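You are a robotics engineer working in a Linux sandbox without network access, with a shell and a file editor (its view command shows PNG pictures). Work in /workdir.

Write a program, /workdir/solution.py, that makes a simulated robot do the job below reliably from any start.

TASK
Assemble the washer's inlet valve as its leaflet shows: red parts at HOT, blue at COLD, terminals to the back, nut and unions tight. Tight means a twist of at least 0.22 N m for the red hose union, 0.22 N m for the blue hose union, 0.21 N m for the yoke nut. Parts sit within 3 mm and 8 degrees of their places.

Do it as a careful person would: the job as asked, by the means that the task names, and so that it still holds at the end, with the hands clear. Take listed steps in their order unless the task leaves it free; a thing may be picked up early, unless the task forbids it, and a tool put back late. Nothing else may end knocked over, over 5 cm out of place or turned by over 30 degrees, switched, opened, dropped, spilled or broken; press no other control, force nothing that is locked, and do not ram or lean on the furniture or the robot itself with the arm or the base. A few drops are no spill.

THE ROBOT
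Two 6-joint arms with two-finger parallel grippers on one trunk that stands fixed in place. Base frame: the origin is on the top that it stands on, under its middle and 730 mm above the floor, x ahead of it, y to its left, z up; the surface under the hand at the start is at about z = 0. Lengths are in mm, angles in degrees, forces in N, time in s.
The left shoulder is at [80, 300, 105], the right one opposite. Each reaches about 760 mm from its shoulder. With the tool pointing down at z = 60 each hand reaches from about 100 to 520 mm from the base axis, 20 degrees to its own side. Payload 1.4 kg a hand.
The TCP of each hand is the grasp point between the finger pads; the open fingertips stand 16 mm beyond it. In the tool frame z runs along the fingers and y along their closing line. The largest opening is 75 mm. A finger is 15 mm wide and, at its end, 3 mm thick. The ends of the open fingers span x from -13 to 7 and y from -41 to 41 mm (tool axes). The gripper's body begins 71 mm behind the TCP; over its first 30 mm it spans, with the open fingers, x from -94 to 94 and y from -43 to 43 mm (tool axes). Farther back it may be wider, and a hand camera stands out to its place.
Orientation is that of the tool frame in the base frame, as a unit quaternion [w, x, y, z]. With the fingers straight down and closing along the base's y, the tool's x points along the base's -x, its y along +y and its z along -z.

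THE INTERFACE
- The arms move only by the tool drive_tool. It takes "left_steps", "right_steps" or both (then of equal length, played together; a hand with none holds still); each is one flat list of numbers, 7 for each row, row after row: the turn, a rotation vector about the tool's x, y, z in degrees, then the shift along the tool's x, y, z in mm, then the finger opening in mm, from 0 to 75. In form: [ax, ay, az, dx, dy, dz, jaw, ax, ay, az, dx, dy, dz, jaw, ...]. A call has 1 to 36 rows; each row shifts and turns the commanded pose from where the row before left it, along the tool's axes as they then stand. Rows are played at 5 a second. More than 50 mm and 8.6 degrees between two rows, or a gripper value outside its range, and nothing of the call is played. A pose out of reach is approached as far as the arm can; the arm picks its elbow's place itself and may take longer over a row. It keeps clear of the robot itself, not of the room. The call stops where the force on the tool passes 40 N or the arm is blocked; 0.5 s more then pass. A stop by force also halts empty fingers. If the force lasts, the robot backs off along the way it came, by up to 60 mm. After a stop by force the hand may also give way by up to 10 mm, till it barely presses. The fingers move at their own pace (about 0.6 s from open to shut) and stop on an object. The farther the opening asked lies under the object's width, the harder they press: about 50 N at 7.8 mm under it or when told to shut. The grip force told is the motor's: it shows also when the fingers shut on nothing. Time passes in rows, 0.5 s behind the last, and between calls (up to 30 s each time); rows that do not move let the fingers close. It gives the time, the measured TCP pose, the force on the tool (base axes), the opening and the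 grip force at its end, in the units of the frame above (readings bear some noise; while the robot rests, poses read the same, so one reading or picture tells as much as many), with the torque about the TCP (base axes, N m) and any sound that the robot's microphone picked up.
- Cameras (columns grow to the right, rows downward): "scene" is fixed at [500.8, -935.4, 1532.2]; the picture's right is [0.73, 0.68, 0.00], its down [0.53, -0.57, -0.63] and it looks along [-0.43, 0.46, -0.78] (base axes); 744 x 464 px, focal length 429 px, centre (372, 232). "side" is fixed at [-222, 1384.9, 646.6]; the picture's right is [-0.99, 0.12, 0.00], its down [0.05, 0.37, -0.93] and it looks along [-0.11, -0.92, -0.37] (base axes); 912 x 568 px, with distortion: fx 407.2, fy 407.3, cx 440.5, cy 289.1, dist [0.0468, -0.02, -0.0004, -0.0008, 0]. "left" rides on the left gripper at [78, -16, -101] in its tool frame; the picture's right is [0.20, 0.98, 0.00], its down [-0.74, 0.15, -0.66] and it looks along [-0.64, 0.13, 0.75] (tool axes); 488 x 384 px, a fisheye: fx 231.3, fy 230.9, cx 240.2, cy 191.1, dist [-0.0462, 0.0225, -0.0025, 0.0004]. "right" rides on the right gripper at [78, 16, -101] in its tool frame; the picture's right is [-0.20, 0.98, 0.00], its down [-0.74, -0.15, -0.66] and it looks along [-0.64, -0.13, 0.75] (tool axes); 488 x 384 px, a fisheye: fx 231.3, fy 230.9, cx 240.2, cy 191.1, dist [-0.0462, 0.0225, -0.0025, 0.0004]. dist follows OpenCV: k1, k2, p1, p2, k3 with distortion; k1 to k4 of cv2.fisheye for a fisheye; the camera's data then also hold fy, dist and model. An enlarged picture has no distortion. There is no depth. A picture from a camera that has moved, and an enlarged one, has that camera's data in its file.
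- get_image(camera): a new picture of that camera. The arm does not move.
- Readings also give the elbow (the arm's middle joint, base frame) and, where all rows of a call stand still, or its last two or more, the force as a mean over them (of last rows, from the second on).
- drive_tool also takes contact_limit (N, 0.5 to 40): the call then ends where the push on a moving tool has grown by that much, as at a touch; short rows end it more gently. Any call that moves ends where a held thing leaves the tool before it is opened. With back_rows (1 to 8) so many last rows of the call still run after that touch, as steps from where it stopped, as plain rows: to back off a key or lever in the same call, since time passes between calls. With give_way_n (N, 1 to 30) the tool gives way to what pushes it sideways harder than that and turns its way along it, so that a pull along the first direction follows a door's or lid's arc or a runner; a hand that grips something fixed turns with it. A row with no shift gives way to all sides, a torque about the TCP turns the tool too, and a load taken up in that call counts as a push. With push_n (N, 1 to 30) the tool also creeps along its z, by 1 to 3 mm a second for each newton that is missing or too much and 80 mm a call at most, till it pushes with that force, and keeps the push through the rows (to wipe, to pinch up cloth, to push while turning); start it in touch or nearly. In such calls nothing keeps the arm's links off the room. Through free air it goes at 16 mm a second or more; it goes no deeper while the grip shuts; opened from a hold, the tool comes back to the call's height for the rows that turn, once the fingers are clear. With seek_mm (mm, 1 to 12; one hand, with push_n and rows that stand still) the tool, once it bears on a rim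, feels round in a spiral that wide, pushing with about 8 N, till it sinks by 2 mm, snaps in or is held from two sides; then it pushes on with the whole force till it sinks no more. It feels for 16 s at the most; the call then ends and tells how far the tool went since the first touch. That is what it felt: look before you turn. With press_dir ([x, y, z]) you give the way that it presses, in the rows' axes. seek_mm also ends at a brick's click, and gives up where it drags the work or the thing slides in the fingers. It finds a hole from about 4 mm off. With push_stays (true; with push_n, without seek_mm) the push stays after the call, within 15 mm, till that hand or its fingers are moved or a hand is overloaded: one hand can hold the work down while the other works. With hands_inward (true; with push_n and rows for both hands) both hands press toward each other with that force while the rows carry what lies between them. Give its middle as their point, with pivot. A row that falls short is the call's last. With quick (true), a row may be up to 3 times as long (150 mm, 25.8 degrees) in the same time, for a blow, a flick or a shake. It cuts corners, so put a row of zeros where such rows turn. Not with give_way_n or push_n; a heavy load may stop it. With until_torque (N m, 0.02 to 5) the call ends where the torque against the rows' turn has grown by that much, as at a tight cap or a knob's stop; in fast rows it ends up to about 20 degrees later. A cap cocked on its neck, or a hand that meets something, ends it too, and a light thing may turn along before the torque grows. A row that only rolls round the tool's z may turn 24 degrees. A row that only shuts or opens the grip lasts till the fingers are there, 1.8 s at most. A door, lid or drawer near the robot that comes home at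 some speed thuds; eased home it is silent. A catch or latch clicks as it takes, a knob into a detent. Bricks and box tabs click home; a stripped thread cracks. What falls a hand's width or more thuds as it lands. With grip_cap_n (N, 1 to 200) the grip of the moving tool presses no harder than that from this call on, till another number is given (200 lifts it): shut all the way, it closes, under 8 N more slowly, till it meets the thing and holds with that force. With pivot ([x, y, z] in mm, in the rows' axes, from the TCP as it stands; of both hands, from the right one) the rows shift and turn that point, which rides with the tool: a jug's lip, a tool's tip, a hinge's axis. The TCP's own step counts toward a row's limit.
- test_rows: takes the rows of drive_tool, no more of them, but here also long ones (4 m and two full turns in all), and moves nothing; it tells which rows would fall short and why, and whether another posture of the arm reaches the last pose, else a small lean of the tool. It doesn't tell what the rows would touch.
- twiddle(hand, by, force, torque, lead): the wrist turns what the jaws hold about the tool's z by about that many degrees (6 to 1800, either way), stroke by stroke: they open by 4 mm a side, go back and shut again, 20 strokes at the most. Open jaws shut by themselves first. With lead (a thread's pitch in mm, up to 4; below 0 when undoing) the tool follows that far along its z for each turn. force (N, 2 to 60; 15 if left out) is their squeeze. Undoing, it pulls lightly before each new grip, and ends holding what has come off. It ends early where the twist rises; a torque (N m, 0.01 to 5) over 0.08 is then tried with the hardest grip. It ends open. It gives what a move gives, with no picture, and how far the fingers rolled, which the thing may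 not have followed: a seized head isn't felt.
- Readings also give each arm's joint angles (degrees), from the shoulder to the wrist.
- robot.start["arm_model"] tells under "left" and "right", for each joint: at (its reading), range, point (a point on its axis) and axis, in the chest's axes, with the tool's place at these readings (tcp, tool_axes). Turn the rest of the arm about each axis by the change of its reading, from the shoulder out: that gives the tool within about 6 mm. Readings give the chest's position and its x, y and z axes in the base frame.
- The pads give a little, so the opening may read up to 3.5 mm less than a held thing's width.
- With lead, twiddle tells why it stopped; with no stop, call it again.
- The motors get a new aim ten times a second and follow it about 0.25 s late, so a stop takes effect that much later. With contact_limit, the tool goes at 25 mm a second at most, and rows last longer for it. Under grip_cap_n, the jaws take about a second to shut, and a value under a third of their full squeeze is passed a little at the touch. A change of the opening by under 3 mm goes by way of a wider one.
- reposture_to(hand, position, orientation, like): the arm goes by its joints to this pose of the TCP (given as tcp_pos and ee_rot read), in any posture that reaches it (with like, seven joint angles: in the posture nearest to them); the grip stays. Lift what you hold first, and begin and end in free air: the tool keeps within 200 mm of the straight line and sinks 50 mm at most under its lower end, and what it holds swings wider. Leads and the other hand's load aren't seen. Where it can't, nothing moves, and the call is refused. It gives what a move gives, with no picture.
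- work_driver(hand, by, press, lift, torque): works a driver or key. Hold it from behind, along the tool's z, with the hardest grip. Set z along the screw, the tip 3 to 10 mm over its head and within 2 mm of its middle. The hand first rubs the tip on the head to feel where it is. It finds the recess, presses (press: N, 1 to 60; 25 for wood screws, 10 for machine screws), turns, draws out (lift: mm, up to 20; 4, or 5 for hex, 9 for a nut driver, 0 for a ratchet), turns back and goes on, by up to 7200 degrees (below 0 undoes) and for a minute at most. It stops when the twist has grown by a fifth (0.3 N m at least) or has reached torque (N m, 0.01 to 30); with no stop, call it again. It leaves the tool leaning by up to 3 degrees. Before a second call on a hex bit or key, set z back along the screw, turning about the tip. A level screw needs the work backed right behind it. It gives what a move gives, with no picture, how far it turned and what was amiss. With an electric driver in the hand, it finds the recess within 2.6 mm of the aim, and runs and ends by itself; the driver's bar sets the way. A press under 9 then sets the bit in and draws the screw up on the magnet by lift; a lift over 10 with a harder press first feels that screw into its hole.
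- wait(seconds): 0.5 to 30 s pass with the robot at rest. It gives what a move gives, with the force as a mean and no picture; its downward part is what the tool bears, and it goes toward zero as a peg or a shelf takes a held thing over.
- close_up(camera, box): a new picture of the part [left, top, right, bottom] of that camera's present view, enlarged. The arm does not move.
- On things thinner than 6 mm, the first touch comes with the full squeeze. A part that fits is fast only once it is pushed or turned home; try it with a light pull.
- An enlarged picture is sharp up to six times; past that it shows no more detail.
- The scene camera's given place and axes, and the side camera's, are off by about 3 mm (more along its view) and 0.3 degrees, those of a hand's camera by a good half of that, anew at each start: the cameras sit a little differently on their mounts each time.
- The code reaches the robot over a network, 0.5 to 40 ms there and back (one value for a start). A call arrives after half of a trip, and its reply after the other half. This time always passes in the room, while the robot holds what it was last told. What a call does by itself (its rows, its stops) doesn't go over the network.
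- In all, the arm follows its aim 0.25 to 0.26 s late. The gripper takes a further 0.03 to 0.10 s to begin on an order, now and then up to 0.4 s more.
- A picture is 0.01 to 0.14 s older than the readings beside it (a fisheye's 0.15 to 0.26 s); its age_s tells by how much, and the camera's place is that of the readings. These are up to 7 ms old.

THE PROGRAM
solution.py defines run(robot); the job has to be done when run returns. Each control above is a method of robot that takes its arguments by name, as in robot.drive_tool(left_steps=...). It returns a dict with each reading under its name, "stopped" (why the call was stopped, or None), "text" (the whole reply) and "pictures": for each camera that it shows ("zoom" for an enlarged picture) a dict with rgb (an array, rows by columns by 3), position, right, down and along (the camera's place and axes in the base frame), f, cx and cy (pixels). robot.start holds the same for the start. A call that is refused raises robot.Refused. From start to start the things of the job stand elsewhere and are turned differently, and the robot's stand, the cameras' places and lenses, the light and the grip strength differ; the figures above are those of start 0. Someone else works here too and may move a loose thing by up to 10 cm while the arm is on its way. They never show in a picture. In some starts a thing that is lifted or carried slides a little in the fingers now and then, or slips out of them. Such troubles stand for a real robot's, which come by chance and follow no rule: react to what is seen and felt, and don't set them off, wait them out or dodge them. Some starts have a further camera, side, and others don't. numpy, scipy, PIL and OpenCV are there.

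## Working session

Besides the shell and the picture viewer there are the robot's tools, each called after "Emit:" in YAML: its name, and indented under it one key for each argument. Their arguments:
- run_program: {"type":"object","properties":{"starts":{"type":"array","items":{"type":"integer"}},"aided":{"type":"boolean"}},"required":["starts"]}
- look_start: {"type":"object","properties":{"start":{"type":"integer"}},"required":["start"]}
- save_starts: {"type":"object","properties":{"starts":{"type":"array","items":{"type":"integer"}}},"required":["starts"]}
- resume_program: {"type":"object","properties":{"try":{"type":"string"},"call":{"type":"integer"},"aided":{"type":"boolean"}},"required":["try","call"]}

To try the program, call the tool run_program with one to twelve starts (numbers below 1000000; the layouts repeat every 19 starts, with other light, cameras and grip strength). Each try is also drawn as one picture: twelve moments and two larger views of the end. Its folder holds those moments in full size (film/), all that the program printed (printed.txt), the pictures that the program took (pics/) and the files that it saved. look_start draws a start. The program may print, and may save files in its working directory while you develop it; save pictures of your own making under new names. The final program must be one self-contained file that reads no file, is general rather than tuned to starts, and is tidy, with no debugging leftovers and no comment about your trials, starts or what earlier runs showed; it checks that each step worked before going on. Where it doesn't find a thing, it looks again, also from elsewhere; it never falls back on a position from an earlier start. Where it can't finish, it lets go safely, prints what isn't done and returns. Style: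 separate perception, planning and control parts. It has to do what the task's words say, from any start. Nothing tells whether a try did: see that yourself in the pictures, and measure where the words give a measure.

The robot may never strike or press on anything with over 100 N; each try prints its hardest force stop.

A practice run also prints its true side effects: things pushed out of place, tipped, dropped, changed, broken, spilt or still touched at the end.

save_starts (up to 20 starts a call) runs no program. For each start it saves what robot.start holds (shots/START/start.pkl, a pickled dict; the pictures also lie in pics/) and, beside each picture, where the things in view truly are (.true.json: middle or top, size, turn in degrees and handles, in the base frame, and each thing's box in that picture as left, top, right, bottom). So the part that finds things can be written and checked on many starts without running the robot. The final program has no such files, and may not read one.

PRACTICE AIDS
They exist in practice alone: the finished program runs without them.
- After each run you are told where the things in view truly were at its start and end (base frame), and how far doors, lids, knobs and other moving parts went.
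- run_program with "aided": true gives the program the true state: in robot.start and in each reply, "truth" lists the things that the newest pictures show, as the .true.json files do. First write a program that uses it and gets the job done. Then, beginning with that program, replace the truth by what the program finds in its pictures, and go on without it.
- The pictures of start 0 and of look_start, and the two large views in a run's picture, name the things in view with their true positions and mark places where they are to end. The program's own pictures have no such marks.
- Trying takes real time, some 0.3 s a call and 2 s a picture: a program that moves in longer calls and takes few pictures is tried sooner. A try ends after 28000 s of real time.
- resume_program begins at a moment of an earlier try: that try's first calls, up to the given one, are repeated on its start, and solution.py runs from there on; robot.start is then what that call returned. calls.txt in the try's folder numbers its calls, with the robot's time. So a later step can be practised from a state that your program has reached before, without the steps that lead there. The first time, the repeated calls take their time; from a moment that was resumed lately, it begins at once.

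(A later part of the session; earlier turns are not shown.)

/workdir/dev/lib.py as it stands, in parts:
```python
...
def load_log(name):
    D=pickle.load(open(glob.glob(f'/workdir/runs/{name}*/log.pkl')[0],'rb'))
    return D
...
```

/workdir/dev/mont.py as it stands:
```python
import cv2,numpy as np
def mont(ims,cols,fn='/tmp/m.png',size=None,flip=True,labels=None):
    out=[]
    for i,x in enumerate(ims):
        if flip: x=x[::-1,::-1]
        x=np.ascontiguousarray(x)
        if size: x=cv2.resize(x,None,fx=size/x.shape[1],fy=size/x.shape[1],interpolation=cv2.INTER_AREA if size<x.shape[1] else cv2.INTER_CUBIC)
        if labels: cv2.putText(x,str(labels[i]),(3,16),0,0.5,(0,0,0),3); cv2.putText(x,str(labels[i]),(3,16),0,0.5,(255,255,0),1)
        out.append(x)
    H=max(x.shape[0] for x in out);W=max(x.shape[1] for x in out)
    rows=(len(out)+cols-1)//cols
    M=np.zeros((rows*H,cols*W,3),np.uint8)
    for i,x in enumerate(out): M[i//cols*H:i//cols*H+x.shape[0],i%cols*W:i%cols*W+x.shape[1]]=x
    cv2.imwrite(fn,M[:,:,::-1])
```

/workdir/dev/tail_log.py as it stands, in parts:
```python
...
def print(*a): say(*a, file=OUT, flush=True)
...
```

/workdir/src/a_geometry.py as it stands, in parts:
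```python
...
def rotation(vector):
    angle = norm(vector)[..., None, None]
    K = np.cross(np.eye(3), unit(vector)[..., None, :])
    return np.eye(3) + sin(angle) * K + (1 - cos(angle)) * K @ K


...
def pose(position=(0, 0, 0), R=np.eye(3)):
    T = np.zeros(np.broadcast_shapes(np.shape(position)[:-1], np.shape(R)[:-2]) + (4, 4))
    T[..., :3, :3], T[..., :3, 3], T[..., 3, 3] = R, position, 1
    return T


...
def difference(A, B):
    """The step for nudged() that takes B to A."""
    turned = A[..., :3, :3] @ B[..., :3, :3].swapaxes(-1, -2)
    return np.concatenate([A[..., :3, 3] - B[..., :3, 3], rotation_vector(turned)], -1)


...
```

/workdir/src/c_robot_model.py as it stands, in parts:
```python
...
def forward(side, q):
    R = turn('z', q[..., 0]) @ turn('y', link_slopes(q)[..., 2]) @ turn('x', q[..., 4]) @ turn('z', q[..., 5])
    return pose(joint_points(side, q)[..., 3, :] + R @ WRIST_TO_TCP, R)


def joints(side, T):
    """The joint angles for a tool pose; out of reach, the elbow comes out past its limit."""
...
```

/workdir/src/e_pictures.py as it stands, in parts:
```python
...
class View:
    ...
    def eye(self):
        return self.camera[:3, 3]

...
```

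```bash
cd /workdir; grep clock runs/018_*/out.txt; cat runs/018_start5/out.txt | cut -c1-230
```

```text
runs/018_start12/out.txt:clock 1798053343.2823315
runs/018_start4/out.txt:clock 1798053348.3788006
runs/018_start5/out.txt:clock 1798053348.2383952
runs/018_start5/out.txt:clock 1798053450.099979
clock 1798053348.2383952
   [3] drive_tool left hand out of reach, approached as far as the arm can: row 4 (row 4: joint 4 at its end (1 is at the shoulder); short by 4.0 mm and 4.0 degrees)
   [9] drive_tool left hand out of reach, approached as far as the arm can: row 2 (row 2: joint 4 at its end (1 is at the shoulder); short by 3.0 mm and 1.0 degrees)
   [13] drive_tool left hand out of reach, approached as far as the arm can: row 1 (row 1: joint 4 at its end (1 is at the shoulder); short by 11.0 mm and 1.0 degrees)
go [  0.   0. -60.   0.   0.   0.] -> [ -0.1   -0.1  -59.4   -0.11   0.04  -0.01] F [ 3.3 -1.4  1.8] M [-0.01  0.01 -0.01] w 0.0 ff 41.0 36.7
z [-0. -0. -1.  0.  0.  0.] -> [-0.1 -0.3 -1.3  0.   0.   0. ] F [ 1.5 -1.8  0.7] M [-0.01  0.03  0.02] w 0.0 ff 40.8 37.6
z [-0. -0. -1.  0.  0.  0.] -> [0. 0. 0. 0. 0. 0.] F [ 1.3 -0.2  1.3] M [-0.01  0.03  0.01] w 0.0 ff 41.0 38.5
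z [-0. -0. -1.  0.  0.  0.] -> [ 0.    0.2  -0.9  -0.14 -0.07 -0.01] F [ 2.2 -1.2  1.1] M [0.01 0.04 0.03] w 0.0 ff 40.3 39.4
z [-0. -0. -1.  0.  0.  0.] -> [-0.7   0.2  -2.3   0.18  0.18  0.  ] F [ 2.6 -2.1  0.8] M [ 0.    0.03 -0.01] w 0.0 ff 40.4 40.4
z [-0. -0. -1.  0.  0.  0.] -> [-0.1  -0.2  -1.2  -0.02 -0.11 -0.1 ] F [ 2.1 -1.7  1.1] M [ 0.03  0.04 -0.02] w 0.0 ff 40.4 41.3
z [0. 0. 1. 0. 0. 0.] -> [ 0.3   0.2   0.1  -0.01  0.    0.11] F [ 1.  -1.   0.3] M [0.01 0.03 0.02] w 0.0 ff 41.2 42.2
z [0. 0. 1. 0. 0. 0.] -> [ 0.7  -0.9   1.4  -0.17 -0.18 -0.11] F [-0.8  0.1 -1. ] M [ 0.01 -0.01 -0.01] w 0.0 ff 40.7 43.1
z [0. 0. 1. 0. 0. 0.] -> [ 0.4  -0.3   0.7  -0.01  0.    0.11] F [-0.3  0.  -1.7] M [-0.01 -0.03  0.06] w 0.0 ff 40.7 44.0
z [0. 0. 1. 0. 0. 0.] -> [ 0.3   0.1   1.1  -0.04 -0.11  0.  ] F [ 1.3 -0.8 -0.9] M [-0.03 -0.02  0.  ] w 0.0 ff 40.6 45.0
z [0. 0. 1. 0. 0. 0.] -> [-0.2  -0.2   1.2   0.05  0.1  -0.11] F [ 0.6  0.3 -2.3] M [-0.02 -0.01 -0.04] w 0.0 ff 40.6 45.9
r [ 0.78 -0.63  0.    0.    0.    0.  ] -> [ 0.9  -1.    1.2  -0.22 -0.3  -0.04] F [-1.6  2.1 -2. ] M [-0.02 -0.05  0.03] w 0.0 ff 40.6 46.8
r [ 0.78 -0.63  0.    0.    0.    0.  ] -> [ 0.7 -0.4  0.8  0.   0.   0. ] F [-3.   2.6 -1.4] M [-0.04 -0.03 -0.06] w 0.0 ff 40.7 47.7
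r [ 0.78 -0.63  0.    0.    0.    0.  ] -> [ 0.5  -0.1  -0.3  -0.01  0.02  0.14] F [-2.   0.9 -1.5] M [-0.01 -0.02  0.01] w 0.0 ff 40.8 48.6
r [ 0.78 -0.63  0.    0.    0.    0.  ] -> [ 1.5 -1.1  0.   0.   0.   0. ] F [-0.7  1.3  0.5] M [-0.04  0.01 -0.02] w 0.0 ff 40.8 49.6
r [ 0.78 -0.63  0.    0.    0.    0.  ] -> [ 0.7  -0.5  -0.2   0.04  0.11 -0.  ] F [-3.2  2.5 -1.9] M [ 0.   -0.04  0.04] w 0.0 ff 40.9 50.5
r [-0.78  0.63 -0.    0.    0.    0.  ] -> [-0.1   0.1   0.2  -0.04 -0.11  0.  ] F [-1.6  0.9 -1.7] M [-0.05 -0.03  0.01] w 0.0 ff 41.0 51.4
r [-0.78  0.63 -0.    0.    0.    0.  ] -> [-1.5   1.1  -1.1   0.22  0.28 -0.  ] F [ 3.3 -2.4  1.3] M [-0.01 -0.02  0.  ] w 0.0 ff 40.9 52.3
r [-0.78  0.63 -0.    0.    0.    0.  ] -> [-1.1  0.9 -0.3  0.   0.   0. ] F [ 2.6 -1.9  1.7] M [0.01 0.03 0.05] w 0.0 ff 40.9 53.2
r [-0.78  0.63 -0.    0.    0.    0.  ] -> [-0.3  0.3  0.5  0.   0.   0. ] F [ 3.1 -2.1  0.4] M [0.06 0.01 0.01] w 0.0 ff 41.1 54.2
r [-0.78  0.63 -0.    0.    0.    0.  ] -> [-1.4   1.2  -0.6   0.04  0.11 -0.  ] F [ 3.8 -2.1  1.1] M [0.04 0.05 0.01] w 0.0 ff 40.7 55.1
t [ 0.63  0.78 -0.    0.    0.    0.  ] -> [0.  0.1 0.3 0.  0.  0. ] F [ 1.8 -1.2  0.1] M [0.05 0.02 0.02] w 0.0 ff 40.1 56.0
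t [ 0.63  0.78 -0.    0.    0.    0.  ] -> [ 0.8   0.7   0.1   0.1  -0.02  0.16] F [ 1.9 -2.   0.3] M [ 0.   -0.01  0.  ] w 0.0 ff 40.4 56.9
t [ 0.63  0.78 -0.    0.    0.    0.  ] -> [ 0.6   0.7  -0.1  -0.04 -0.12 -0.03] F [ 1.  -0.9  0.3] M [ 0.   -0.02  0.01] w 0.0 ff 40.9 57.9
t [ 0.63  0.78 -0.    0.    0.    0.  ] -> [0.5 0.9 0.3 0.  0.  0. ] F [ 1.5 -1.6  0.3] M [0.01 0.   0.03] w 0.0 ff 40.9 58.8
t [ 0.63  0.78 -0.    0.    0.    0.  ] -> [ 0.6   0.7   0.   -0.01  0.02  0.14] F [ 1.5 -1.4  0.3] M [0.01 0.   0.03] w 0.0 ff 41.1 59.7
t [-0.63 -0.78  0.    0.    0.    0.  ] -> [-0.4  -0.5   0.    0.01 -0.02 -0.14] F [ 0.5  1.3 -1.1] M [0.   0.02 0.01] w 0.0 ff 41.0 60.6
t [-0.63 -0.78  0.    0.    0.    0.  ] -> [ 0.    0.   -0.1   0.01 -0.   -0.11] F [ 0.2  0.7 -1.1] M [ 0.   -0.02  0.02] w 0.0 ff 40.6 61.5
t [-0.63 -0.78  0.    0.    0.    0.  ] -> [-0.5  -0.9   0.3   0.01 -0.   -0.11] F [-0.2  0.2 -0.8] M [-0.01  0.01  0.01] w 0.0 ff 40.8 62.5
t [-0.63 -0.78  0.    0.    0.    0.  ] -> [-0.8 -0.8  0.   0.   0.   0. ] F [-0.4  1.3 -1.6] M [-0.01 -0.02  0.01] w 0.0 ff 40.9 63.4
t [-0.63 -0.78  0.    0.    0.    0.  ] -> [-0.8  -1.3  -0.2   0.01 -0.02 -0.14] F [ 0.9 -0.3  0.4] M [ 0.05  0.02 -0.02] w 0.0 ff 41.0 64.3
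rest [0. 0. 0. 0. 0. 0.] -> [ 0.  -0.1  0.   0.   0.   0. ] F [ 1.6 -0.4  0.4] M [ 0.03 -0.01 -0.01] w 0.0 ff 40.7 66.6
   [49] stopped: touch
down [ -0.    -0.   -61.72   0.     0.     0.  ] -> [ -0.7    1.1  -51.6   -0.17  -0.05   0.24] F [-1.7  2.7 -0.8] M [ 0.   -0.02  0.01] w 0.0 ff 40.4 70.4
rest [0. 0. 0. 0. 0. 0.] -> [ 0.  -0.1  0.   0.   0.   0. ] F [-2.3  1.8  0. ] M [ 0.02 -0.04 -0.02] w 0.0 ff 40.8 71.7
up [ 0.  0. 15.  0.  0.  0.] -> [ 0.5  -0.6  12.5   0.16  0.07 -0.1 ] F [ 0.1 -0.5 -1.7] M [-0.02 -0.03  0.  ] w 0.0 ff 40.6 72.6
up [-0. -0. -3.  0.  0.  0.] -> [-0.3   0.4  -0.8   0.02  0.11  0.1 ] F [ 2.  -1.8  0.9] M [ 0.01 -0.02  0.01] w 0.0 ff 40.7 73.6
   [53] stopped: touch
down [ -0.    -0.   -21.82   0.     0.     0.  ] -> [ -0.6    1.   -11.9   -0.13  -0.07  -0.12] F [-3.4  2.3 -0.1] M [ 0.01 -0.03  0.01] w 0.0 ff 40.9 75.5
rest [0. 0. 0. 0. 0. 0.] -> [ 0.  -0.1  0.   0.   0.   0. ] F [-2.7  2.2  0.3] M [-0.03  0.    0.  ] w 0.0 ff 40.8 76.8
up [ 0.  0. 15.  0.  0.  0.] -> [ 0.6  -0.2  12.1   0.09 -0.03  0.12] F [ 0.3 -0.6 -2.7] M [-0.03 -0.05  0.  ] w 0.0 ff 40.6 77.7
up [-0. -0. -3.  0.  0.  0.] -> [-0.1  0.3 -0.5  0.   0.   0. ] F [ 1.1 -1.3  0.8] M [-0.03  0.    0.  ] w 0.0 ff 41.2 78.7
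   [57] stopped: touch
down [ -0.    -0.   -21.52   0.     0.     0.  ] -> [ -0.5    0.1  -11.2   -0.14  -0.07  -0.01] F [-3.1  1.8 -1.5] M [-0.02 -0.01  0.03] w 0.0 ff 41.3 80.3
push [0. 0. 0. 0. 0. 0.] -> [ 0.2  -0.1  -0.6   0.11 -0.04  0.01] F [-1.6  0.6  4.4] M [-0.01  0.    0.03] w 0.0 ff 40.8 82.6
rest [0. 0. 0. 0. 0. 0.] -> [0. 0. 0. 0. 0. 0.] F [-1.9  1.4  4.6] M [ 0.01 -0.01  0.02] w 0.0 ff 40.8 83.9
up [ 0.  0. 15.  0.  0.  0.] -> [ 1.  -0.2 12.5  0.   0.   0. ] F [ 0.  -0.8 -1.4] M [-0.01 -0.04  0.02] w 0.0 ff 41.0 84.9
up [-0. -0. -3.  0.  0.  0.] -> [-1.    0.2  -2.4   0.07  0.21 -0.01] F [ 0.7  0.2 -1.3] M [0.02 0.01 0.03] w 0.0 ff 40.6 85.8
   [62] stopped: touch
down [ -0.    -0.   -19.82   0.     0.     0.  ] -> [ 0.2  -0.1  -9.5  -0.22 -0.28 -0.  ] F [-3.1  1.6 -0.6] M [ 0.02 -0.03  0.03] w 0.0 ff 41.1 87.3
push [0. 0. 0. 0. 0. 0.] -> [-0.1  0.4 -1.2  0.   0.   0. ] F [-2.1  1.6 10.3] M [ 0.    0.02 -0.02] w 0.0 ff 41.0 89.7
rest [0. 0. 0. 0. 0. 0.] -> [0. 0. 0. 0. 0. 0.] F [-1.8 -0.3  9.5] M [0.05 0.04 0.03] w 0.0 ff 41.1 91.0
up [ 0.  0. 15.  0.  0.  0.] -> [ 0.6  -1.3  10.2   0.04  0.11 -0.  ] F [-0.7  1.2 -1.3] M [-0.01 -0.04  0.02] w 0.0 ff 40.8 91.9
up [-0. -0. -3.  0.  0.  0.] -> [ 0.1   0.5  -1.2   0.11 -0.04  0.01] F [ 0.7 -0.5  1.7] M [0.02 0.05 0.02] w 0.0 ff 41.3 92.8
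   [67] stopped: touch
down [ -0.    -0.   -18.12   0.     0.     0.  ] -> [-0.5  0.4 -7.9  0.   0.   0. ] F [-2.4  2.1 -0.2] M [ 0.    0.01 -0.01] w 0.0 ff 40.9 94.2
push [0. 0. 0. 0. 0. 0.] -> [ 0.4  0.4 -0.6  0.   0.   0. ] F [-1.3  0.3  5.2] M [ 0.02 -0.06  0.02] w 0.0 ff 40.7 96.6
rest [0. 0. 0. 0. 0. 0.] -> [0. 0. 0. 0. 0. 0.] F [-1.4 -0.8  4.7] M [-0.01  0.    0.02] w 0.0 ff 40.7 97.9
up [ 0.  0. 15.  0.  0.  0.] -> [ 1.  -0.7 11.   0.   0.   0. ] F [-0.1 -0.8 -1.4] M [-0.02 -0.01  0.01] w 0.0 ff 40.4 98.8
up [-0. -0. -3.  0.  0.  0.] -> [-0.3   0.2  -0.7   0.04  0.11 -0.  ] F [ 1.2 -0.9  0.8] M [0.02 0.03 0.03] w 0.0 ff 40.4 99.7
free {} [ 0.  0. 10.  0.  0.  0.] -> [ 0.1 -1.   7.8  0.   0.   0. ] F [ 0.9 -0.2 -0.8] M [-0.04 -0.01  0.  ] w 0.0 ff 41.1 100.6
free {} [ -0.  -0. -10.   0.   0.   0.] -> [-0.7  1.2 -7.3  0.   0.   0. ] F [ 0.7 -0.7  0.9] M [0.01 0.04 0.01] w 0.0 ff 40.7 101.5
free {'contact_limit': 15} [ 0.  0. 10.  0.  0.  0.] -> [ 0.2  -0.5   7.2  -0.13 -0.07 -0.12] F [-0.3 -0.6 -2.5] M [0.   0.01 0.03] w 0.0 ff 40.6 102.7
free {'contact_limit': 15} [ -0.  -0. -10.   0.   0.   0.] -> [-0.5   0.3  -6.8   0.09 -0.03  0.12] F [ 0.3 -0.7  1.3] M [0.03 0.03 0.01] w 0.0 ff 41.2 103.6
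free {'until_torque': 0.5} [ 0.  0. 10.  0.  0.  0.] -> [ 0.6  -0.5   8.    0.05  0.1  -0.11] F [ 0.9  0.1 -2.1] M [-0.02 -0.02  0.04] w 0.0 ff 40.8 104.5
free {'until_torque': 0.5} [ -0.  -0. -10.   0.   0.   0.] -> [-0.3   0.9  -7.7  -0.01  0.    0.11] F [ 0.6 -0.1  1.9] M [-0.01  0.05  0.02] w 0.0 ff 40.9 105.4
free {'give_way_n': 20} [ 0.  0. 10.  0.  0.  0.] -> [ 1.2  -0.7   7.7  -0.16 -0.07  0.1 ] F [-0.4 -0.4 -1.9] M [-0.03 -0.04  0.  ] w 0.0 ff 41.0 106.3
free {'give_way_n': 20} [ -0.  -0. -10.   0.   0.   0.] -> [-2.    1.3  -8.7   0.2   0.17 -0.1 ] F [ 0.7 -1.1 -0.1] M [0.03 0.02 0.01] w 0.0 ff 40.2 107.3
free {} [ 0.  0. 10.  0.  0.  0.] -> [ 0.4  -0.9   8.9  -0.18 -0.18 -0.  ] F [ 0.6 -0.2 -1.4] M [-0.01 -0.06  0.01] w 0.0 ff 40.4 108.2
free {} [ -0.  -0. -10.   0.   0.   0.] -> [-0.2   0.8  -7.2   0.11 -0.04  0.01] F [ 0.3 -0.5  0.7] M [ 0.02  0.05 -0.01] w 0.0 ff 41.0 109.1
clock 1798053450.099979
```

```bash
cd /workdir/dev; export OMP_NUM_THREADS=1 OPENBLAS_NUM_THREADS=1; cat > m1.py <<'P'
from lib import *
C=load_log('018_start5')['calls'];name='left';side=1
def rp(r): return pose(np.array(r[name+'_tcp_pos']),Rotation.from_quat(np.roll(r[name+'_ee_rot'],-1)).as_matrix())
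def jac(q):
    T=forward(side,q);J=np.array([difference(forward(side,q+0.01*e),T)/0.01 for e in np.eye(6)]).T
    return J*np.r_[[1e-3/np.radians(1)]*3,1,1,1][:,None]
cmd=rp(C[0][2]);prev=joints(side,cmd)
for n,kw,r,tag in C[1:]:
    for row in np.reshape(kw[name+'_steps'],(-1,7)): cmd=cmd@pose(row[3:6],rotation(row[:3]))
    q=joints(side,rp(r));tau=jac(q).T@np.r_[r[name+'_contact_force'],r[name+'_ft_torque']]
    if r['stopped']: cmd=rp(r)
    print(tag['tag'][:7].ljust(7),'S' if r['stopped'] else ' ','dq',(q-prev).round(1),'off',joints(side,cmd)-q,'tau',tau,difference(cmd,rp(r))[:3]);prev=q
P
python3 m1.py | sed 's/  */ /g'
```

```text
go dq [-38.1 -6.2 -2.4 -6.3 0.1 0.7] off [-0.3 -0.2 0.13 -0.12 -0.4 -0.17] tau [-0.03 0.72 1.02 0.55 0.02 -0.02] [-0.66 -0.63 0.68]
wander dq [ 36.8 -32. 31.6 10.5 -7.1 -57.6] off [-0.08 0.05 0.06 0.24 -0.13 -0.4 ] tau [-0.26 -0.07 -0.72 -0.57 0.27 -0.11] [-0.91 -0.03 -0.41]
wander dq [-4.8 2. -1.6 1. 2.3 19.9] off [-8.09 4.25 -4.76 3.52 4.36 31.52] tau [ 0.05 -0.11 0.3 0.33 -0.07 0.02] [ -7.26 -16.39 8.18]
wander dq [-17.4 14.7 -14.9 -2.4 0.2 0.2] off [-14.24 -5.21 3.17 4.24 6.3 24.92] tau [-0.29 0.28 0.77 0.48 0.13 -0.01] [-72.75 -29.34 10.94]
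wander dq [-28.1 4.9 -6.3 2.2 8.1 75.6] off [-20.48 -16.94 11.96 7.56 6.41 19.2 ] tau [ 0.16 0.08 -0.08 -0.17 -0.12 -0.01] [-122.18 25.34 19.38]
wander dq [ 9.5 -3.4 3.3 -2.4 -26.5 -108.5] off [-16.37 -15.59 11.27 -2.01 8.82 22.51] tau [-0.11 0.12 0.19 0.06 0.1 0.03] [-110.82 -13.74 14.53]
wander dq [ 20.5 -13.1 15.1 -10. 41.1 119.4] off [-9.62 0.29 -3. 18.03 8.79 31.83] tau [ 0.14 -0.15 -0.53 -0.32 -0.07 0.02] [-70.15 -28.54 10.98]
wander dq [-26.4 12.6 -16.4 6.6 -27.9 -86.7] off [-17.93 -16.15 10.47 4.63 9.7 19.75] tau [ 0.07 0.39 1.04 0.67 -0.03 0.12] [-126.94 21.63 19.62]
wander dq [ 1.9 9.5 -12.6 6.3 2.7 12.7] off [-19.39 2.17 -3.62 11.02 11.87 45.51] tau [-0.05 0.21 1.27 1.14 0.03 0.03] [-103.95 -29.15 6.89]
wander dq [ 37.7 -29.3 31.4 -9.6 19. 59.3] off [-22.9 44.64 -50.3 29.86 4.51 44.25] tau [-0.13 -0.31 -0.85 -0.39 0.14 -0.03] [ 64.87 -138.69 -2.44]
wander dq [-20.6 4.6 -5.4 4.7 4.1 16.2] off [-12.81 31.15 -34.29 33.7 1.73 56.05] tau [-0.06 0.61 1.49 0.74 -0.02 -0.12] [ 3.14 -70.46 6.08]
wander dq [ 18.7 8.6 -2.2 2.7 -19.1 -88. ] off [-26.71 37.19 -45.58 19.13 -0.1 38.86] tau [-0.13 -0.2 -0.29 -0.04 0.13 0. ] [ 41.49 -133.02 -2.79]
wander dq [-1.3 -6.2 3.5 1.7 -1.1 -2.6] off [-13.05 20.03 -28.6 12.58 -0.13 48.63] tau [ 0.05 -0.06 -0.21 -0.15 -0.03 0.07] [ 42.94 -34.39 36.17]
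wander dq [-48.3 7.2 -8. -11. -7.7 8.1] off [ -5.51 -19. 4.53 19.37 18.88 53.43] tau [ 0.15 0.41 1.17 0.85 -0.02 0.11] [-94.86 103.86 39.54]
wander dq [ 4.2 -9. 8.2 0.4 -5.9 -12.5] off [ 7.55 -11.76 -2.69 15.92 24.4 65.37] tau [-0.1 -0.12 -0.83 -0.66 0.01 -0.07] [-56.35 76.98 39.79]
go dq [ 17.4 28.1 -24.9 -0.7 17.1 44.2] off [-22.63 -10.29 6.74 13.7 9.01 38.34] tau [ 0.23 -0.3 -1.01 -0.79 -0.1 0.05] [-149.12 -18.49 24.52]
go dq [ 0. -1.9 16.1 -14.3 0.1 0. ] off [-22.56 -12.63 9.1 13.73 8.91 38.42] tau [ 0.34 -0.58 -1.32 -0.87 -0.14 0.05] [-152.15 -11.65 24.38]
z dq [-0. 0. 0.3 -0.3 -0. -0. ] off [-22.51 -12.69 9.1 13.79 8.92 38.47] tau [-0.15 -0.2 -0.73 -0.56 0.1 -0.05] [-152.1 -11.24 24.69]
z dq [0. 0. 0. 0. 0. 0.] off [-22.5 -12.73 9.37 13.56 8.92 38.47] tau [ 0.25 -0.42 -0.61 -0.29 -0.09 0.01] [-152.15 -11.12 23.7 ]
z dq [ 0.1 -0.2 0.4 -0.4 0.1 0. ] off [-22.56 -12.61 9.21 13.74 8.84 38.43] tau [ 0.19 -0.32 -0.86 -0.59 -0.06 -0.01] [-152.2 -11.21 23.61]
z dq [-0.1 0.1 0.4 -0.2 -0. -0.1] off [-22.5 -12.74 9.09 13.74 8.88 38.49] tau [-0.02 -0.23 -1.02 -0.81 0.02 0. ] [-151.55 -11.3 24.91]
z dq [-0.1 -0.1 0.4 -0.4 -0. 0.1] off [-22.44 -12.69 8.97 13.92 8.92 38.43] tau [-0.03 -0.31 -0.92 -0.63 0.01 0.02] [-151.5 -10.99 25.12]
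z dq [ 0.1 0. -0. 0. 0. -0. ] off [-22.5 -12.67 8.75 14.12 8.92 38.48] tau [-0.04 -0.06 -0.4 -0.32 0.03 -0.03] [-151.75 -11.3 26.01]
z dq [-0. 0. -0.3 0.1 0. 0.1] off [-22.47 -12.65 8.8 14.3 8.88 38.4 ] tau [-0.16 0.34 0.44 0.19 0.06 -0.01] [-152.4 -10.51 25.61]
z dq [ 0. 0.1 -0.3 0.2 -0. -0.1] off [-22.48 -12.71 8.82 14.34 8.9 38.5 ] tau [-0.01 0.56 0.49 0.06 0.01 -0.06] [-152.75 -10.33 25.9 ]
z dq [ 0. -0.1 -0.2 0.1 -0. 0. ] off [-22.51 -12.61 8.71 14.45 8.93 38.47] tau [ 0.07 0.29 -0.16 -0.38 -0.02 0. ] [-153. -10.54 25.79]
z dq [-0. 0.1 -0.4 0.4 0. 0.1] off [-22.48 -12.66 8.85 14.26 8.88 38.4 ] tau [ 0.18 0.78 0.54 -0.04 -0.08 0.06] [-152.75 -10.46 25.58]
r dq [-0. -0.1 -0.2 -0.1 -0. 0. ] off [-22.56 -12.45 8.87 14.38 8.88 38.27] tau [ 0.27 0.61 1.12 0.62 -0.13 0. ] [-153.84 -10.44 24.28]
r dq [ 0. 0.2 -0.4 0.2 0. 0. ] off [-22.7 -12.47 9.14 14.11 8.87 38.13] tau [0. 0.39 1.29 0.95 0. 0.06] [-154.72 -11.02 23.36]
r dq [ 0. 0.1 -0.1 -0. -0. -0.1] off [-22.87 -12.42 9.07 14.1 8.87 38.11] tau [-0.19 0.48 0.9 0.53 0.08 -0.03] [-155.41 -11.89 23.55]
r dq [ 0. 0.4 -0.5 0.1 0. 0. ] off [-23. -12.68 9.47 13.94 8.85 37.97] tau [ 0.2 -0.21 0.17 0.3 -0.06 0.03] [-157.09 -11.77 23.44]
r dq [ 0. 0.3 -0.4 0.2 0. 0. ] off [-23.15 -12.82 9.68 13.75 8.8 37.83] tau [ 0.03 0.59 1.46 1. -0.03 -0.03] [-157.98 -12.25 23.53]
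r dq [-0. -0.1 0.1 -0.1 -0. -0. ] off [-23.01 -12.84 9.69 13.89 8.85 37.96] tau [-0.1 0.52 0.85 0.42 0.07 -0.03] [-157.69 -11.37 23.44]
r dq [-0. -0.1 0.3 0.1 0. -0. ] off [-22.88 -12.92 9.51 13.81 8.86 38.1 ] tau [ 0.06 -0.43 -1.36 -1.04 -0.03 0.01] [-156.01 -11.49 24.65]
r dq [ 0. -0.3 0.5 -0.2 0. 0. ] off [-22.76 -12.76 9.17 14. 8.87 38.22] tau [ 0.1 -0.53 -1.21 -0.79 -0.03 -0.05] [-154.72 -11.42 25.05]
r dq [ 0. -0.1 0. 0.1 0. 0. ] off [-22.65 -12.83 9.31 13.95 8.87 38.33] tau [ 0.11 -0.05 -0.97 -0.87 -0.09 0.01] [-154.23 -10.74 24.66]
r dq [ 0. -0.3 0.5 -0.1 0. 0. ] off [-22.55 -12.67 8.92 14.1 8.84 38.44] tau [ 0.27 -0.27 -1.27 -1. -0.12 0.02] [-152.65 -10.96 25.37]
t dq [ 0. -0. -0.1 0.1 0. 0. ] off [-22.41 -12.52 8.83 14.05 8.85 38.58] tau [ 0.09 0.04 -0.5 -0.48 -0.06 -0. ] [-151.67 -11.24 25. ]
t dq [ 0.1 0.1 -0.1 0.1 -0.1 -0. ] off [-22.39 -12.46 8.84 13.97 8.96 38.74] tau [-0.14 -0.08 -0.75 -0.68 0.06 -0.02] [-151.48 -12.12 24.83]
t dq [ 0.1 -0.1 0.2 -0.2 0. 0.2] off [-22.36 -12.21 8.52 14.17 8.97 38.73] tau [-0.02 -0.1 -0.42 -0.35 -0. -0.01] [-151.1 -13.01 24.86]
t dq [ 0.2 -0. -0. 0.1 0. 0.2] off [-22.37 -12.02 8.4 14.13 8.94 38.72] tau [-0.09 -0.07 -0.6 -0.53 0.04 -0.04] [-150.62 -14.09 24.49]
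t dq [ 0.2 0. -0. 0. 0. 0. ] off [-22.38 -11.9 8.29 14.14 8.93 38.87] tau [-0.04 -0.07 -0.57 -0.5 0.01 -0.03] [-150.24 -14.97 24.41]
t dq [-0.1 -0. 0. -0. -0. 0. ] off [-22.42 -12.03 8.41 14.13 8.93 38.68] tau [ 0.5 0.39 0.41 0.14 -0.21 0.05] [-150.82 -14.28 24.49]
t dq [-0. 0. 0. -0. 0. 0.1] off [-22.56 -12.18 8.54 14.13 8.9 38.43] tau [ 0.27 0.36 0.35 0.07 -0.13 0.01] [-151.8 -14.1 24.66]
t dq [-0.2 0. -0.1 0.1 -0. -0.1] off [-22.54 -12.37 8.8 14.03 8.92 38.33] tau [ 0.02 0.28 0.29 0.09 0.01 -0.01] [-152.28 -13.02 24.43]
t dq [-0.2 -0. 0. -0. -0. -0.2] off [-22.52 -12.48 8.9 14.02 8.95 38.35] tau [ 0.29 0.52 0.69 0.28 -0.13 0.02] [-152.47 -12.04 24.5 ]
t dq [-0.2 0. 0. -0. -0. -0.1] off [-22.42 -12.66 9.03 14.05 8.99 38.29] tau [ 0.1 -0.08 -0.28 -0.18 -0.08 0.04] [-152.65 -10.57 24.77]
rest dq [-0. 0. -0. 0. -0. -0.] off [-22.41 -12.67 9.05 14.04 8.99 38.3 ] tau [ 0.24 -0.11 -0.46 -0.36 -0.14 0.05] [-152.65 -10.47 24.77]
down S dq [ 0.1 0.7 10.9 -11.7 0.1 -0.2] off [0. 0. 0. 0. 0. 0.] tau [ 0.4 0.38 1.08 0.73 -0.19 0.04] [0. 0. 0.]
rest dq [-0. 0. -0. 0. -0. -0.] off [ 0.01 -0.01 0.02 -0. 0. 0.01] tau [-0.03 0.1 0.84 0.69 -0.03 0.03] [0. 0.1 0. ]
up dq [-0.1 -0.2 -2.7 3. -0.1 0.1] off [ 0.08 -0.39 -0.05 0.29 0.08 -0.04] tau [-0.12 0.54 0.31 -0.1 0.05 -0.01] [-0.5 0.7 2.5]
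up dq [ 0. 0. 0.2 -0.1 0. -0.1] off [ 0.03 -0.31 0.36 -0.3 0.04 0.03] tau [-0.05 -0.4 -1.01 -0.68 0. -0.01] [-0.2 0.29 0.3 ]
down S dq [ 0.1 0.1 2.6 -2.9 0.1 0.2] off [0. 0. 0. 0. 0. 0.] tau [-0.1 0.18 1.21 0.98 0.02 -0.02] [0. 0. 0.]
rest dq [-0. 0. -0. 0. -0. -0.] off [ 0.01 -0.01 0.02 -0. 0. 0.01] tau [ 0.02 0.02 0.92 0.82 0.02 -0. ] [0. 0.1 0. ]
up dq [-0. -0.3 -2.4 2.7 -0.1 -0.1] off [ 0.02 -0.26 -0.32 0.55 0.13 0.11] tau [-0.1 0.86 0.5 -0.15 0.04 -0.01] [-0.6 0.3 2.9]
up dq [ 0. -0. 0.2 -0.1 0. 0. ] off [-0.01 -0.13 0.08 0.02 0.12 0.09] tau [-0.12 -0.34 -0.71 -0.44 0.08 -0.02] [-0.5 -0. 0.4]
down S dq [-0. 0.2 2.3 -2.7 0.1 -0. ] off [0. 0. 0. 0. 0. 0.] tau [-0.16 0.64 1.42 0.87 0.09 -0.05] [0. 0. 0.]
push dq [-0. 0.1 -0. -0.1 -0.1 -0. ] off [ 0.04 -0.11 0. 0.07 0.12 0.03] tau [-0.16 -1.46 -0.71 0.3 0.08 -0.05] [-0.2 0.1 0.6]
rest dq [0. 0. 0. 0. 0. 0.] off [ 0.04 -0.11 0. 0.07 0.12 0.03] tau [-0.01 -1.49 -0.54 0.48 -0.01 -0.02] [-0.2 0.1 0.6]
up dq [ 0.1 -0.3 -2.5 2.8 0. 0.1] off [-0.03 -0.38 -0.22 0.56 0.1 -0.04] tau [-0.21 0.43 0.2 -0.13 0.08 -0.04] [-1.19 0.33 3.1 ]
up dq [-0. 0.1 0.4 -0.3 0.1 -0. ] off [ 0.01 -0.36 -0.08 0.19 0.04 0.01] tau [ 0.25 0.46 0.25 -0.06 -0.11 -0. ] [-0.19 0.12 2.5 ]
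down S dq [ 0. 0.1 2.1 -2.6 -0. 0. ] off [0. 0. 0. 0. 0. 0.] tau [-0.21 0.33 1.15 0.83 0.07 -0.05] [0. 0. 0.]
push dq [ 0. -0. 0.3 -0.3 0. 0. ] off [-0.04 0.02 -0.3 0.28 -0.01 -0.04] tau [-0.04 -3.43 -1.98 0.43 0.02 0.02] [ 0.1 -0.4 1.2]
rest dq [0. 0. 0. 0. 0. 0.] off [-0.04 0.02 -0.3 0.28 -0.01 -0.04] tau [-0.46 -3.16 -2.13 0.15 0.2 -0.08] [ 0.1 -0.4 1.2]
up dq [-0.1 -0. -2.3 2.5 0. -0.1] off [ 0.04 -0.5 -0.72 1.11 -0.03 0.05] tau [ 0.2 0.45 0.68 0.31 -0.1 0.01] [-0.5 0.9 6. ]
up dq [ 0. 0. 0.2 -0.2 -0.1 0. ] off [ 0.02 -0.43 -0.39 0.68 0.08 0.01] tau [ 0.04 -0.56 -0.65 -0.19 0. -0.02] [-0.59 0.4 4.2 ]
down S dq [ 0. 0.2 1.6 -1.8 0. 0. ] off [0. 0. 0. 0. 0. 0.] tau [ 0.05 0.2 0.99 0.79 -0.02 0.01] [0. 0. 0.]
push dq [ 0.1 0. 0.1 -0.1 0. 0.1] off [-0.09 -0.04 -0.09 0.13 -0.02 -0.09] tau [-0.19 -1.78 -1.08 0.15 0.03 -0.03] [-0.4 -0.4 0.6]
rest dq [0. 0. 0. 0. 0. 0.] off [-0.09 -0.04 -0.09 0.13 -0.02 -0.09] tau [-0.53 -1.6 -1.09 0.04 0.25 -0.09] [-0.4 -0.4 0.6]
up dq [ 0. -0.2 -2.3 2.5 0. 0. ] off [-0.1 -0.43 -0.5 0.93 -0.03 -0.1 ] tau [-0.24 0.45 0.24 -0.09 0.12 -0.04] [-1.4 0.3 4.6]
up dq [ 0. 0. 0.1 -0. 0. 0. ] off [-0.11 -0.37 -0.03 0.3 -0.07 -0.1 ] tau [ 0.04 -0.29 -0.6 -0.35 -0.01 -0.03] [-1.1 0.1 2.3]
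free {} dq [-0.1 -0.1 -1.7 1.8 -0. -0.1] off [-0. -0.58 -0.27 0.74 -0.04 0. ] tau [ 0.15 0.23 -0.04 -0.22 -0.04 0.01] [-1.22 1.11 4.5 ]
free {} dq [ 0.1 -0.1 1.7 -1.7 0. 0.1] off [-0.08 -0.23 -0.11 0.23 -0.06 -0.07] tau [-0.03 -0.3 -0.48 -0.22 0.03 -0.02] [-0.5 -0.1 1.8]
free {' dq [-0. -0.3 -1.3 1.4 0.1 0.1] off [-0.06 -0.27 -0.71 1.01 -0.14 -0.16] tau [-0.21 0.87 0.65 0.03 0.11 -0.06] [-0.72 0.41 4.6 ]
free {' dq [-0.1 0.1 1.4 -1.5 -0.1 -0.1] off [-0.01 -0.1 -0.19 0.29 -0. -0.01] tau [-0.12 -0.43 -0.5 -0.15 0.05 -0.02] [-0.21 0.12 1.4 ]
free {' dq [ 0. 0. -1.9 2. 0.1 0.1] off [-0.01 -0.41 -0.23 0.53 -0.06 -0.12] tau [ 0.27 0.68 0.36 -0.14 -0.11 -0.01] [-0.81 0.62 3.4 ]
free {' dq [ 0.1 0.1 1.7 -1.8 0. -0. ] off [-0.1 -0.18 -0.01 0.08 -0.06 -0.09] tau [ 0.13 -0.64 -0.63 -0.14 -0.02 -0.02] [-0.5 -0.29 1.1 ]
free {' dq [ 0.1 -0.1 -1.7 1.6 0.1 -0. ] off [-0.17 -0.4 -0.26 0.71 -0.14 -0.05] tau [-0.21 0.61 0.48 0.01 0.09 -0.02] [-1.71 0.42 3.4 ]
free {' dq [-0.1 -0. 2. -1.7 -0. 0.1] off [-0.11 -0.1 -0.34 0.22 -0.1 -0.1 ] tau [-0.15 0.03 -0.29 -0.26 0.06 -0.03] [ 0.29 -0.86 2.1 ]
free {} dq [-0.1 -0.3 -1.6 1.7 0. -0.1] off [-0.06 -0.08 -0.63 0.75 -0.12 -0.04] tau [ 0.09 0.42 0.16 -0.17 -0.07 0.01] [-0.14 0.05 3.2 ]
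free {} dq [ 0. 0.1 1.5 -1.6 -0.1 0. ] off [-0.08 0.1 -0.22 0.12 -0.02 -0.08] tau [-0.09 -0.2 -0.29 -0.1 0.05 -0. ] [ 0.06 -0.73 0.4 ]
```

```bash
cd /workdir/dev; export OMP_NUM_THREADS=1 OPENBLAS_NUM_THREADS=1; cat > m1.py <<'P'
from lib import *
C=load_log('018_start5')['calls'];name='left';side=1
def rp(r): return pose(np.array(r[name+'_tcp_pos']),Rotation.from_quat(np.roll(r[name+'_ee_rot'],-1)).as_matrix())
def jac(q):
    T=forward(side,q);J=np.array([difference(forward(side,q+0.01*e),T)/0.01 for e in np.eye(6)]).T
    return J*np.r_[[1e-3/np.radians(1)]*3,1,1,1][:,None]
cmd=rp(C[0][2]);prev=joints(side,cmd);A=[];seg=0
print([k for k in C[48][2]]);print(C[48][2]['text'])
for i,(n,kw,r,tag) in enumerate(C[1:]):
    for row in np.reshape(kw[name+'_steps'],(-1,7)): cmd=cmd@pose(row[3:6],rotation(row[:3]))
    q=joints(side,rp(r));tau=jac(q).T@np.r_[r[name+'_contact_force'],r[name+'_ft_torque']]
    if r['stopped'] or 'out of reach' in r['text'] or i==15 or tag['tag']=='push': cmd=rp(r);seg+=1
    A.append((seg,joints(side,cmd)-q,tau,q-prev))
    if 15<i<48: print(tag['tag'][:7].ljust(7),'dq',(q-prev).round(1),'off',joints(side,cmd)-q,'tau',tau,'|',np.array(r[name+'_joint angles'])-q)
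    prev=q
seg,off,tau,dq=map(np.array,zip(*A));m=np.arange(len(seg))>=15
for s in set(seg): off[seg==s]-=off[seg==s].mean(0);tau[seg==s]-=tau[seg==s].mean(0)
for j in range(6):
    k=off[m,j]@tau[m,j]/(off[m,j]@off[m,j]);print(j,k,np.std(tau[m,j]-k*off[m,j]),np.std(tau[m,j]),np.std(off[m,j]))
K=np.linalg.lstsq(off[m],tau[m],rcond=None)[0];print(K.T)
P
python3 m1.py | sed 's/  */ /g'
```

```text
['stopped', 'text', 't', 'left_tcp_pos', 'left_ee_rot', 'left_contact_force', 'left_mean force', 'left_ft_torque', 'left_gripper_width', 'left_finger_force', 'left_joint angles', 'left_elbow', 'right_tcp_pos', 'right_ee_rot', 'right_contact_force', 'right_mean force', 'right_ft_torque', 'right_gripper_width', 'right_finger_force', 'right_joint angles', 'right_elbow', "left joints allow a turn about the tool's z of", 'chest position', 'chest axes']
t: 66.6
left_tcp_pos: [346.8, 71.8, 116.6]
left_ee_rot: [0.126, 0.328, 0.935, -0.041]
left_contact_force: [1.6, -0.4, 0.4]
left_mean force: [1.24, -0.34, 0.46]
left_ft_torque: [0.03, -0.01, -0.01]
left_gripper_width: 0.0
left_finger_force: 40.7
left_joint angles: [38.6, 16.2, 0.0, 87.2, 61.4, 90.3, 0.0]
left_elbow: [133.1, 241.9, 359.0]
right_tcp_pos: [398.0, -297.2, 130.7]
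right_ee_rot: [0.0, 0.002, 1.0, 0.003]
right_contact_force: [1.2, 0.1, 0.0]
right_mean force: [-0.07, 0.04, -0.04]
right_ft_torque: [0.0, 0.03, 0.0]
right_gripper_width: 75.0
right_finger_force: 0.0
right_joint angles: [0.3, 24.8, 0.0, 72.9, 82.2, 89.7, 0.5]
right_elbow: [191.1, -299.1, 345.1]
left joints allow a turn about the tool's z of: [120.0, -120.0]
chest position: [0.0, 0.1, 105.1]
chest axes: [[1.0, 0.0, 0.0], [0.0, 1.0, 0.0], [0.0, 0.0, 1.0]]Traceback (most recent call last):
  File "/workdir/dev/m1.py", line 14, in <module>
    if 15<i<48: print(tag['tag'][:7].ljust(7),'dq',(q-prev).round(1),'off',joints(side,cmd)-q,'tau',tau,'|',np.array(r[name+'_joint angles'])-q)
                                                                                                            ~~~~~~~~~~~~~~~~~~~~~~~~~~~~~~~~~^~
ValueError: operands could not be broadcast together with shapes (7,) (6,) 
```

```bash
cd /workdir/dev; export OMP_NUM_THREADS=1 OPENBLAS_NUM_THREADS=1; sed -i "s/,'|',np.array(r\[name+'_joint angles'\])-q)/)/; /^print(\[k for/d" m1.py; python3 m1.py | sed 's/  */ /g'
```

```text
go dq [ 0. -1.9 16.1 -14.3 0.1 0. ] off [-0.03 0.04 0.08 -0.08 -0.11 -0.01] tau [ 0.34 -0.58 -1.32 -0.87 -0.14 0.05]
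z dq [-0. 0. 0.3 -0.3 -0. -0. ] off [ 0.02 0.01 0.05 -0.02 -0.1 0.03] tau [-0.15 -0.2 -0.73 -0.56 0.1 -0.05]
z dq [0. 0. 0. 0. 0. 0.] off [ 0.02 0.01 0.27 -0.25 -0.1 0.03] tau [ 0.25 -0.42 -0.61 -0.29 -0.09 0.01]
z dq [ 0.1 -0.2 0.4 -0.4 0.1 0. ] off [-0.04 0.18 0.07 -0.07 -0.19 -0.01] tau [ 0.19 -0.32 -0.86 -0.59 -0.06 -0.01]
z dq [-0.1 0.1 0.4 -0.2 -0. -0.1] off [ 0.02 0.09 -0.09 -0.07 -0.14 0.04] tau [-0.02 -0.23 -1.02 -0.81 0.02 0. ]
z dq [-0.1 -0.1 0.4 -0.4 -0. 0.1] off [ 0.08 0.18 -0.25 0.11 -0.1 -0.02] tau [-0.03 -0.31 -0.92 -0.63 0.01 0.02]
z dq [ 0.1 0. -0. 0. 0. -0. ] off [ 0.02 0.16 -0.43 0.31 -0.1 0.03] tau [-0.04 -0.06 -0.4 -0.32 0.03 -0.03]
z dq [-0. 0. -0.3 0.1 0. 0.1] off [ 0.05 0.14 -0.34 0.49 -0.14 -0.04] tau [-0.16 0.34 0.44 0.19 0.06 -0.01]
z dq [ 0. 0.1 -0.3 0.2 -0. -0.1] off [ 0.04 0.04 -0.28 0.53 -0.13 0.06] tau [-0.01 0.56 0.49 0.06 0.01 -0.06]
z dq [ 0. -0.1 -0.2 0.1 -0. 0. ] off [ 0.02 0.1 -0.35 0.64 -0.1 0.03] tau [ 0.07 0.29 -0.16 -0.38 -0.02 0. ]
z dq [-0. 0.1 -0.4 0.4 0. 0.1] off [ 0.05 0.01 -0.17 0.44 -0.14 -0.04] tau [ 0.18 0.78 0.54 -0.04 -0.08 0.06]
r dq [-0. -0.1 -0.2 -0.1 -0. 0. ] off [ 0.09 0.29 -0.29 0.66 -0.13 -0.04] tau [ 0.27 0.61 1.12 0.62 -0.13 0. ]
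r dq [ 0. 0.2 -0.4 0.2 0. 0. ] off [ 0.07 0.33 -0.17 0.49 -0.13 -0.06] tau [0. 0.39 1.29 0.95 0. 0.06]
r dq [ 0. 0.1 -0.1 -0. -0. -0.1] off [ 0.03 0.45 -0.38 0.58 -0.13 0.04] tau [-0.19 0.48 0.9 0.53 0.08 -0.03]
r dq [ 0. 0.4 -0.5 0.1 0. 0. ] off [ 0.01 0.26 -0.13 0.52 -0.13 0.03] tau [ 0.2 -0.21 0.17 0.3 -0.06 0.03]
r dq [ 0. 0.3 -0.4 0.2 0. 0. ] off [-0.01 0.18 -0.07 0.43 -0.17 0.01] tau [ 0.03 0.59 1.46 1. -0.03 -0.03]
r dq [-0. -0.1 0.1 -0.1 -0. -0. ] off [ 0. 0.09 0.09 0.47 -0.13 0.02] tau [-0.1 0.52 0.85 0.42 0.07 -0.03]
r dq [-0. -0.1 0.3 0.1 0. -0. ] off [ 0.01 -0.06 0.06 0.29 -0.14 0.03] tau [ 0.06 -0.43 -1.36 -1.04 -0.03 0.01]
r dq [ 0. -0.3 0.5 -0.2 0. 0. ] off [ 0.01 0.04 -0.14 0.39 -0.14 0.03] tau [ 0.1 -0.53 -1.21 -0.79 -0.03 -0.05]
r dq [ 0. -0.1 0. 0.1 0. 0. ] off [ 0. -0.09 0.15 0.23 -0.14 0.02] tau [ 0.11 -0.05 -0.97 -0.87 -0.09 0.01]
r dq [ 0. -0.3 0.5 -0.1 0. 0. ] off [-0.02 -0. -0.1 0.28 -0.18 0. ] tau [ 0.27 -0.27 -1.27 -1. -0.12 0.02]
t dq [ 0. -0. -0.1 0.1 0. 0. ] off [ 0.12 0.01 -0.05 0.22 -0.15 0.14] tau [ 0.09 0.04 -0.5 -0.48 -0.06 -0. ]
t dq [ 0.1 0.1 -0.1 0.1 -0.1 -0. ] off [ 0.16 -0.08 0.09 0.12 -0.01 0.3 ] tau [-0.14 -0.08 -0.75 -0.68 0.06 -0.02]
t dq [ 0.1 -0.1 0.2 -0.2 0. 0.2] off [ 0.19 0.03 -0.09 0.31 0.03 0.29] tau [-0.02 -0.1 -0.42 -0.35 -0. -0.01]
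t dq [ 0.2 -0. -0. 0.1 0. 0.2] off [ 0.19 0.07 -0.07 0.25 0.03 0.29] tau [-0.09 -0.07 -0.6 -0.53 0.04 -0.04]
t dq [ 0.2 0. -0. 0. 0. 0. ] off [ 0.19 0.06 -0.05 0.24 0.05 0.44] tau [-0.04 -0.07 -0.57 -0.5 0.01 -0.03]
t dq [-0.1 -0. 0. -0. -0. 0. ] off [ 0.14 0.07 -0.06 0.25 0.02 0.25] tau [ 0.5 0.39 0.41 0.14 -0.21 0.05]
t dq [-0. 0. 0. -0. 0. 0.1] off [-0.01 0.06 -0.07 0.26 -0.04 -0. ] tau [ 0.27 0.36 0.35 0.07 -0.13 0.01]
t dq [-0.2 0. -0.1 0.1 -0. -0.1] off [ 0. 0.01 0.05 0.18 -0.05 -0.1 ] tau [ 0.02 0.28 0.29 0.09 0.01 -0.01]
t dq [-0.2 -0. 0. -0. -0. -0.2] off [ 0.02 0.04 0.02 0.19 -0.04 -0.08] tau [ 0.29 0.52 0.69 0.28 -0.13 0.02]
t dq [-0.2 0. 0. -0. -0. -0.1] off [ 0.11 0.01 0.01 0.23 -0.04 -0.14] tau [ 0.1 -0.08 -0.28 -0.18 -0.08 0.04]
rest dq [-0. 0. -0. 0. -0. -0.] off [ 0.12 -0. 0.03 0.23 -0.03 -0.13] tau [ 0.24 -0.11 -0.46 -0.36 -0.14 0.05]
0 -0.0012724375608569234 0.17284628861726747 0.17284630149364888 0.052433092225881425
1 -2.0322190943143936 0.5893513005004083 0.6609529043551254 0.14723080733212268
2 -2.2733741025597434 0.634802294698251 0.7373223386969635 0.16497960678896859
3 0.50002544860243 0.4313899496317038 0.44858255213609755 0.24598762168742871
4 0.0828341608523706 0.0778961164143332 0.07802727897795163 0.05459477908336047
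5 -0.0762809822360045 0.02805168823405196 0.02897768038810041 0.0952657209774261
[[ 0.56 -0.34 0.06 -0.06 -0.49 -0.32]
 [ 0.94 -1.62 -0.79 1.2 -1.39 -0.3 ]
 [ 2.33 1.4 1.09 2.64 -1.38 -1.27]
 [ 1.65 2.42 1.55 1.63 -0.4 -1.04]
 [-0.37 0.14 -0.03 0.02 0.25 0.18]
 [ 0.15 -0.02 0.01 -0.01 -0.01 -0.13]]
```

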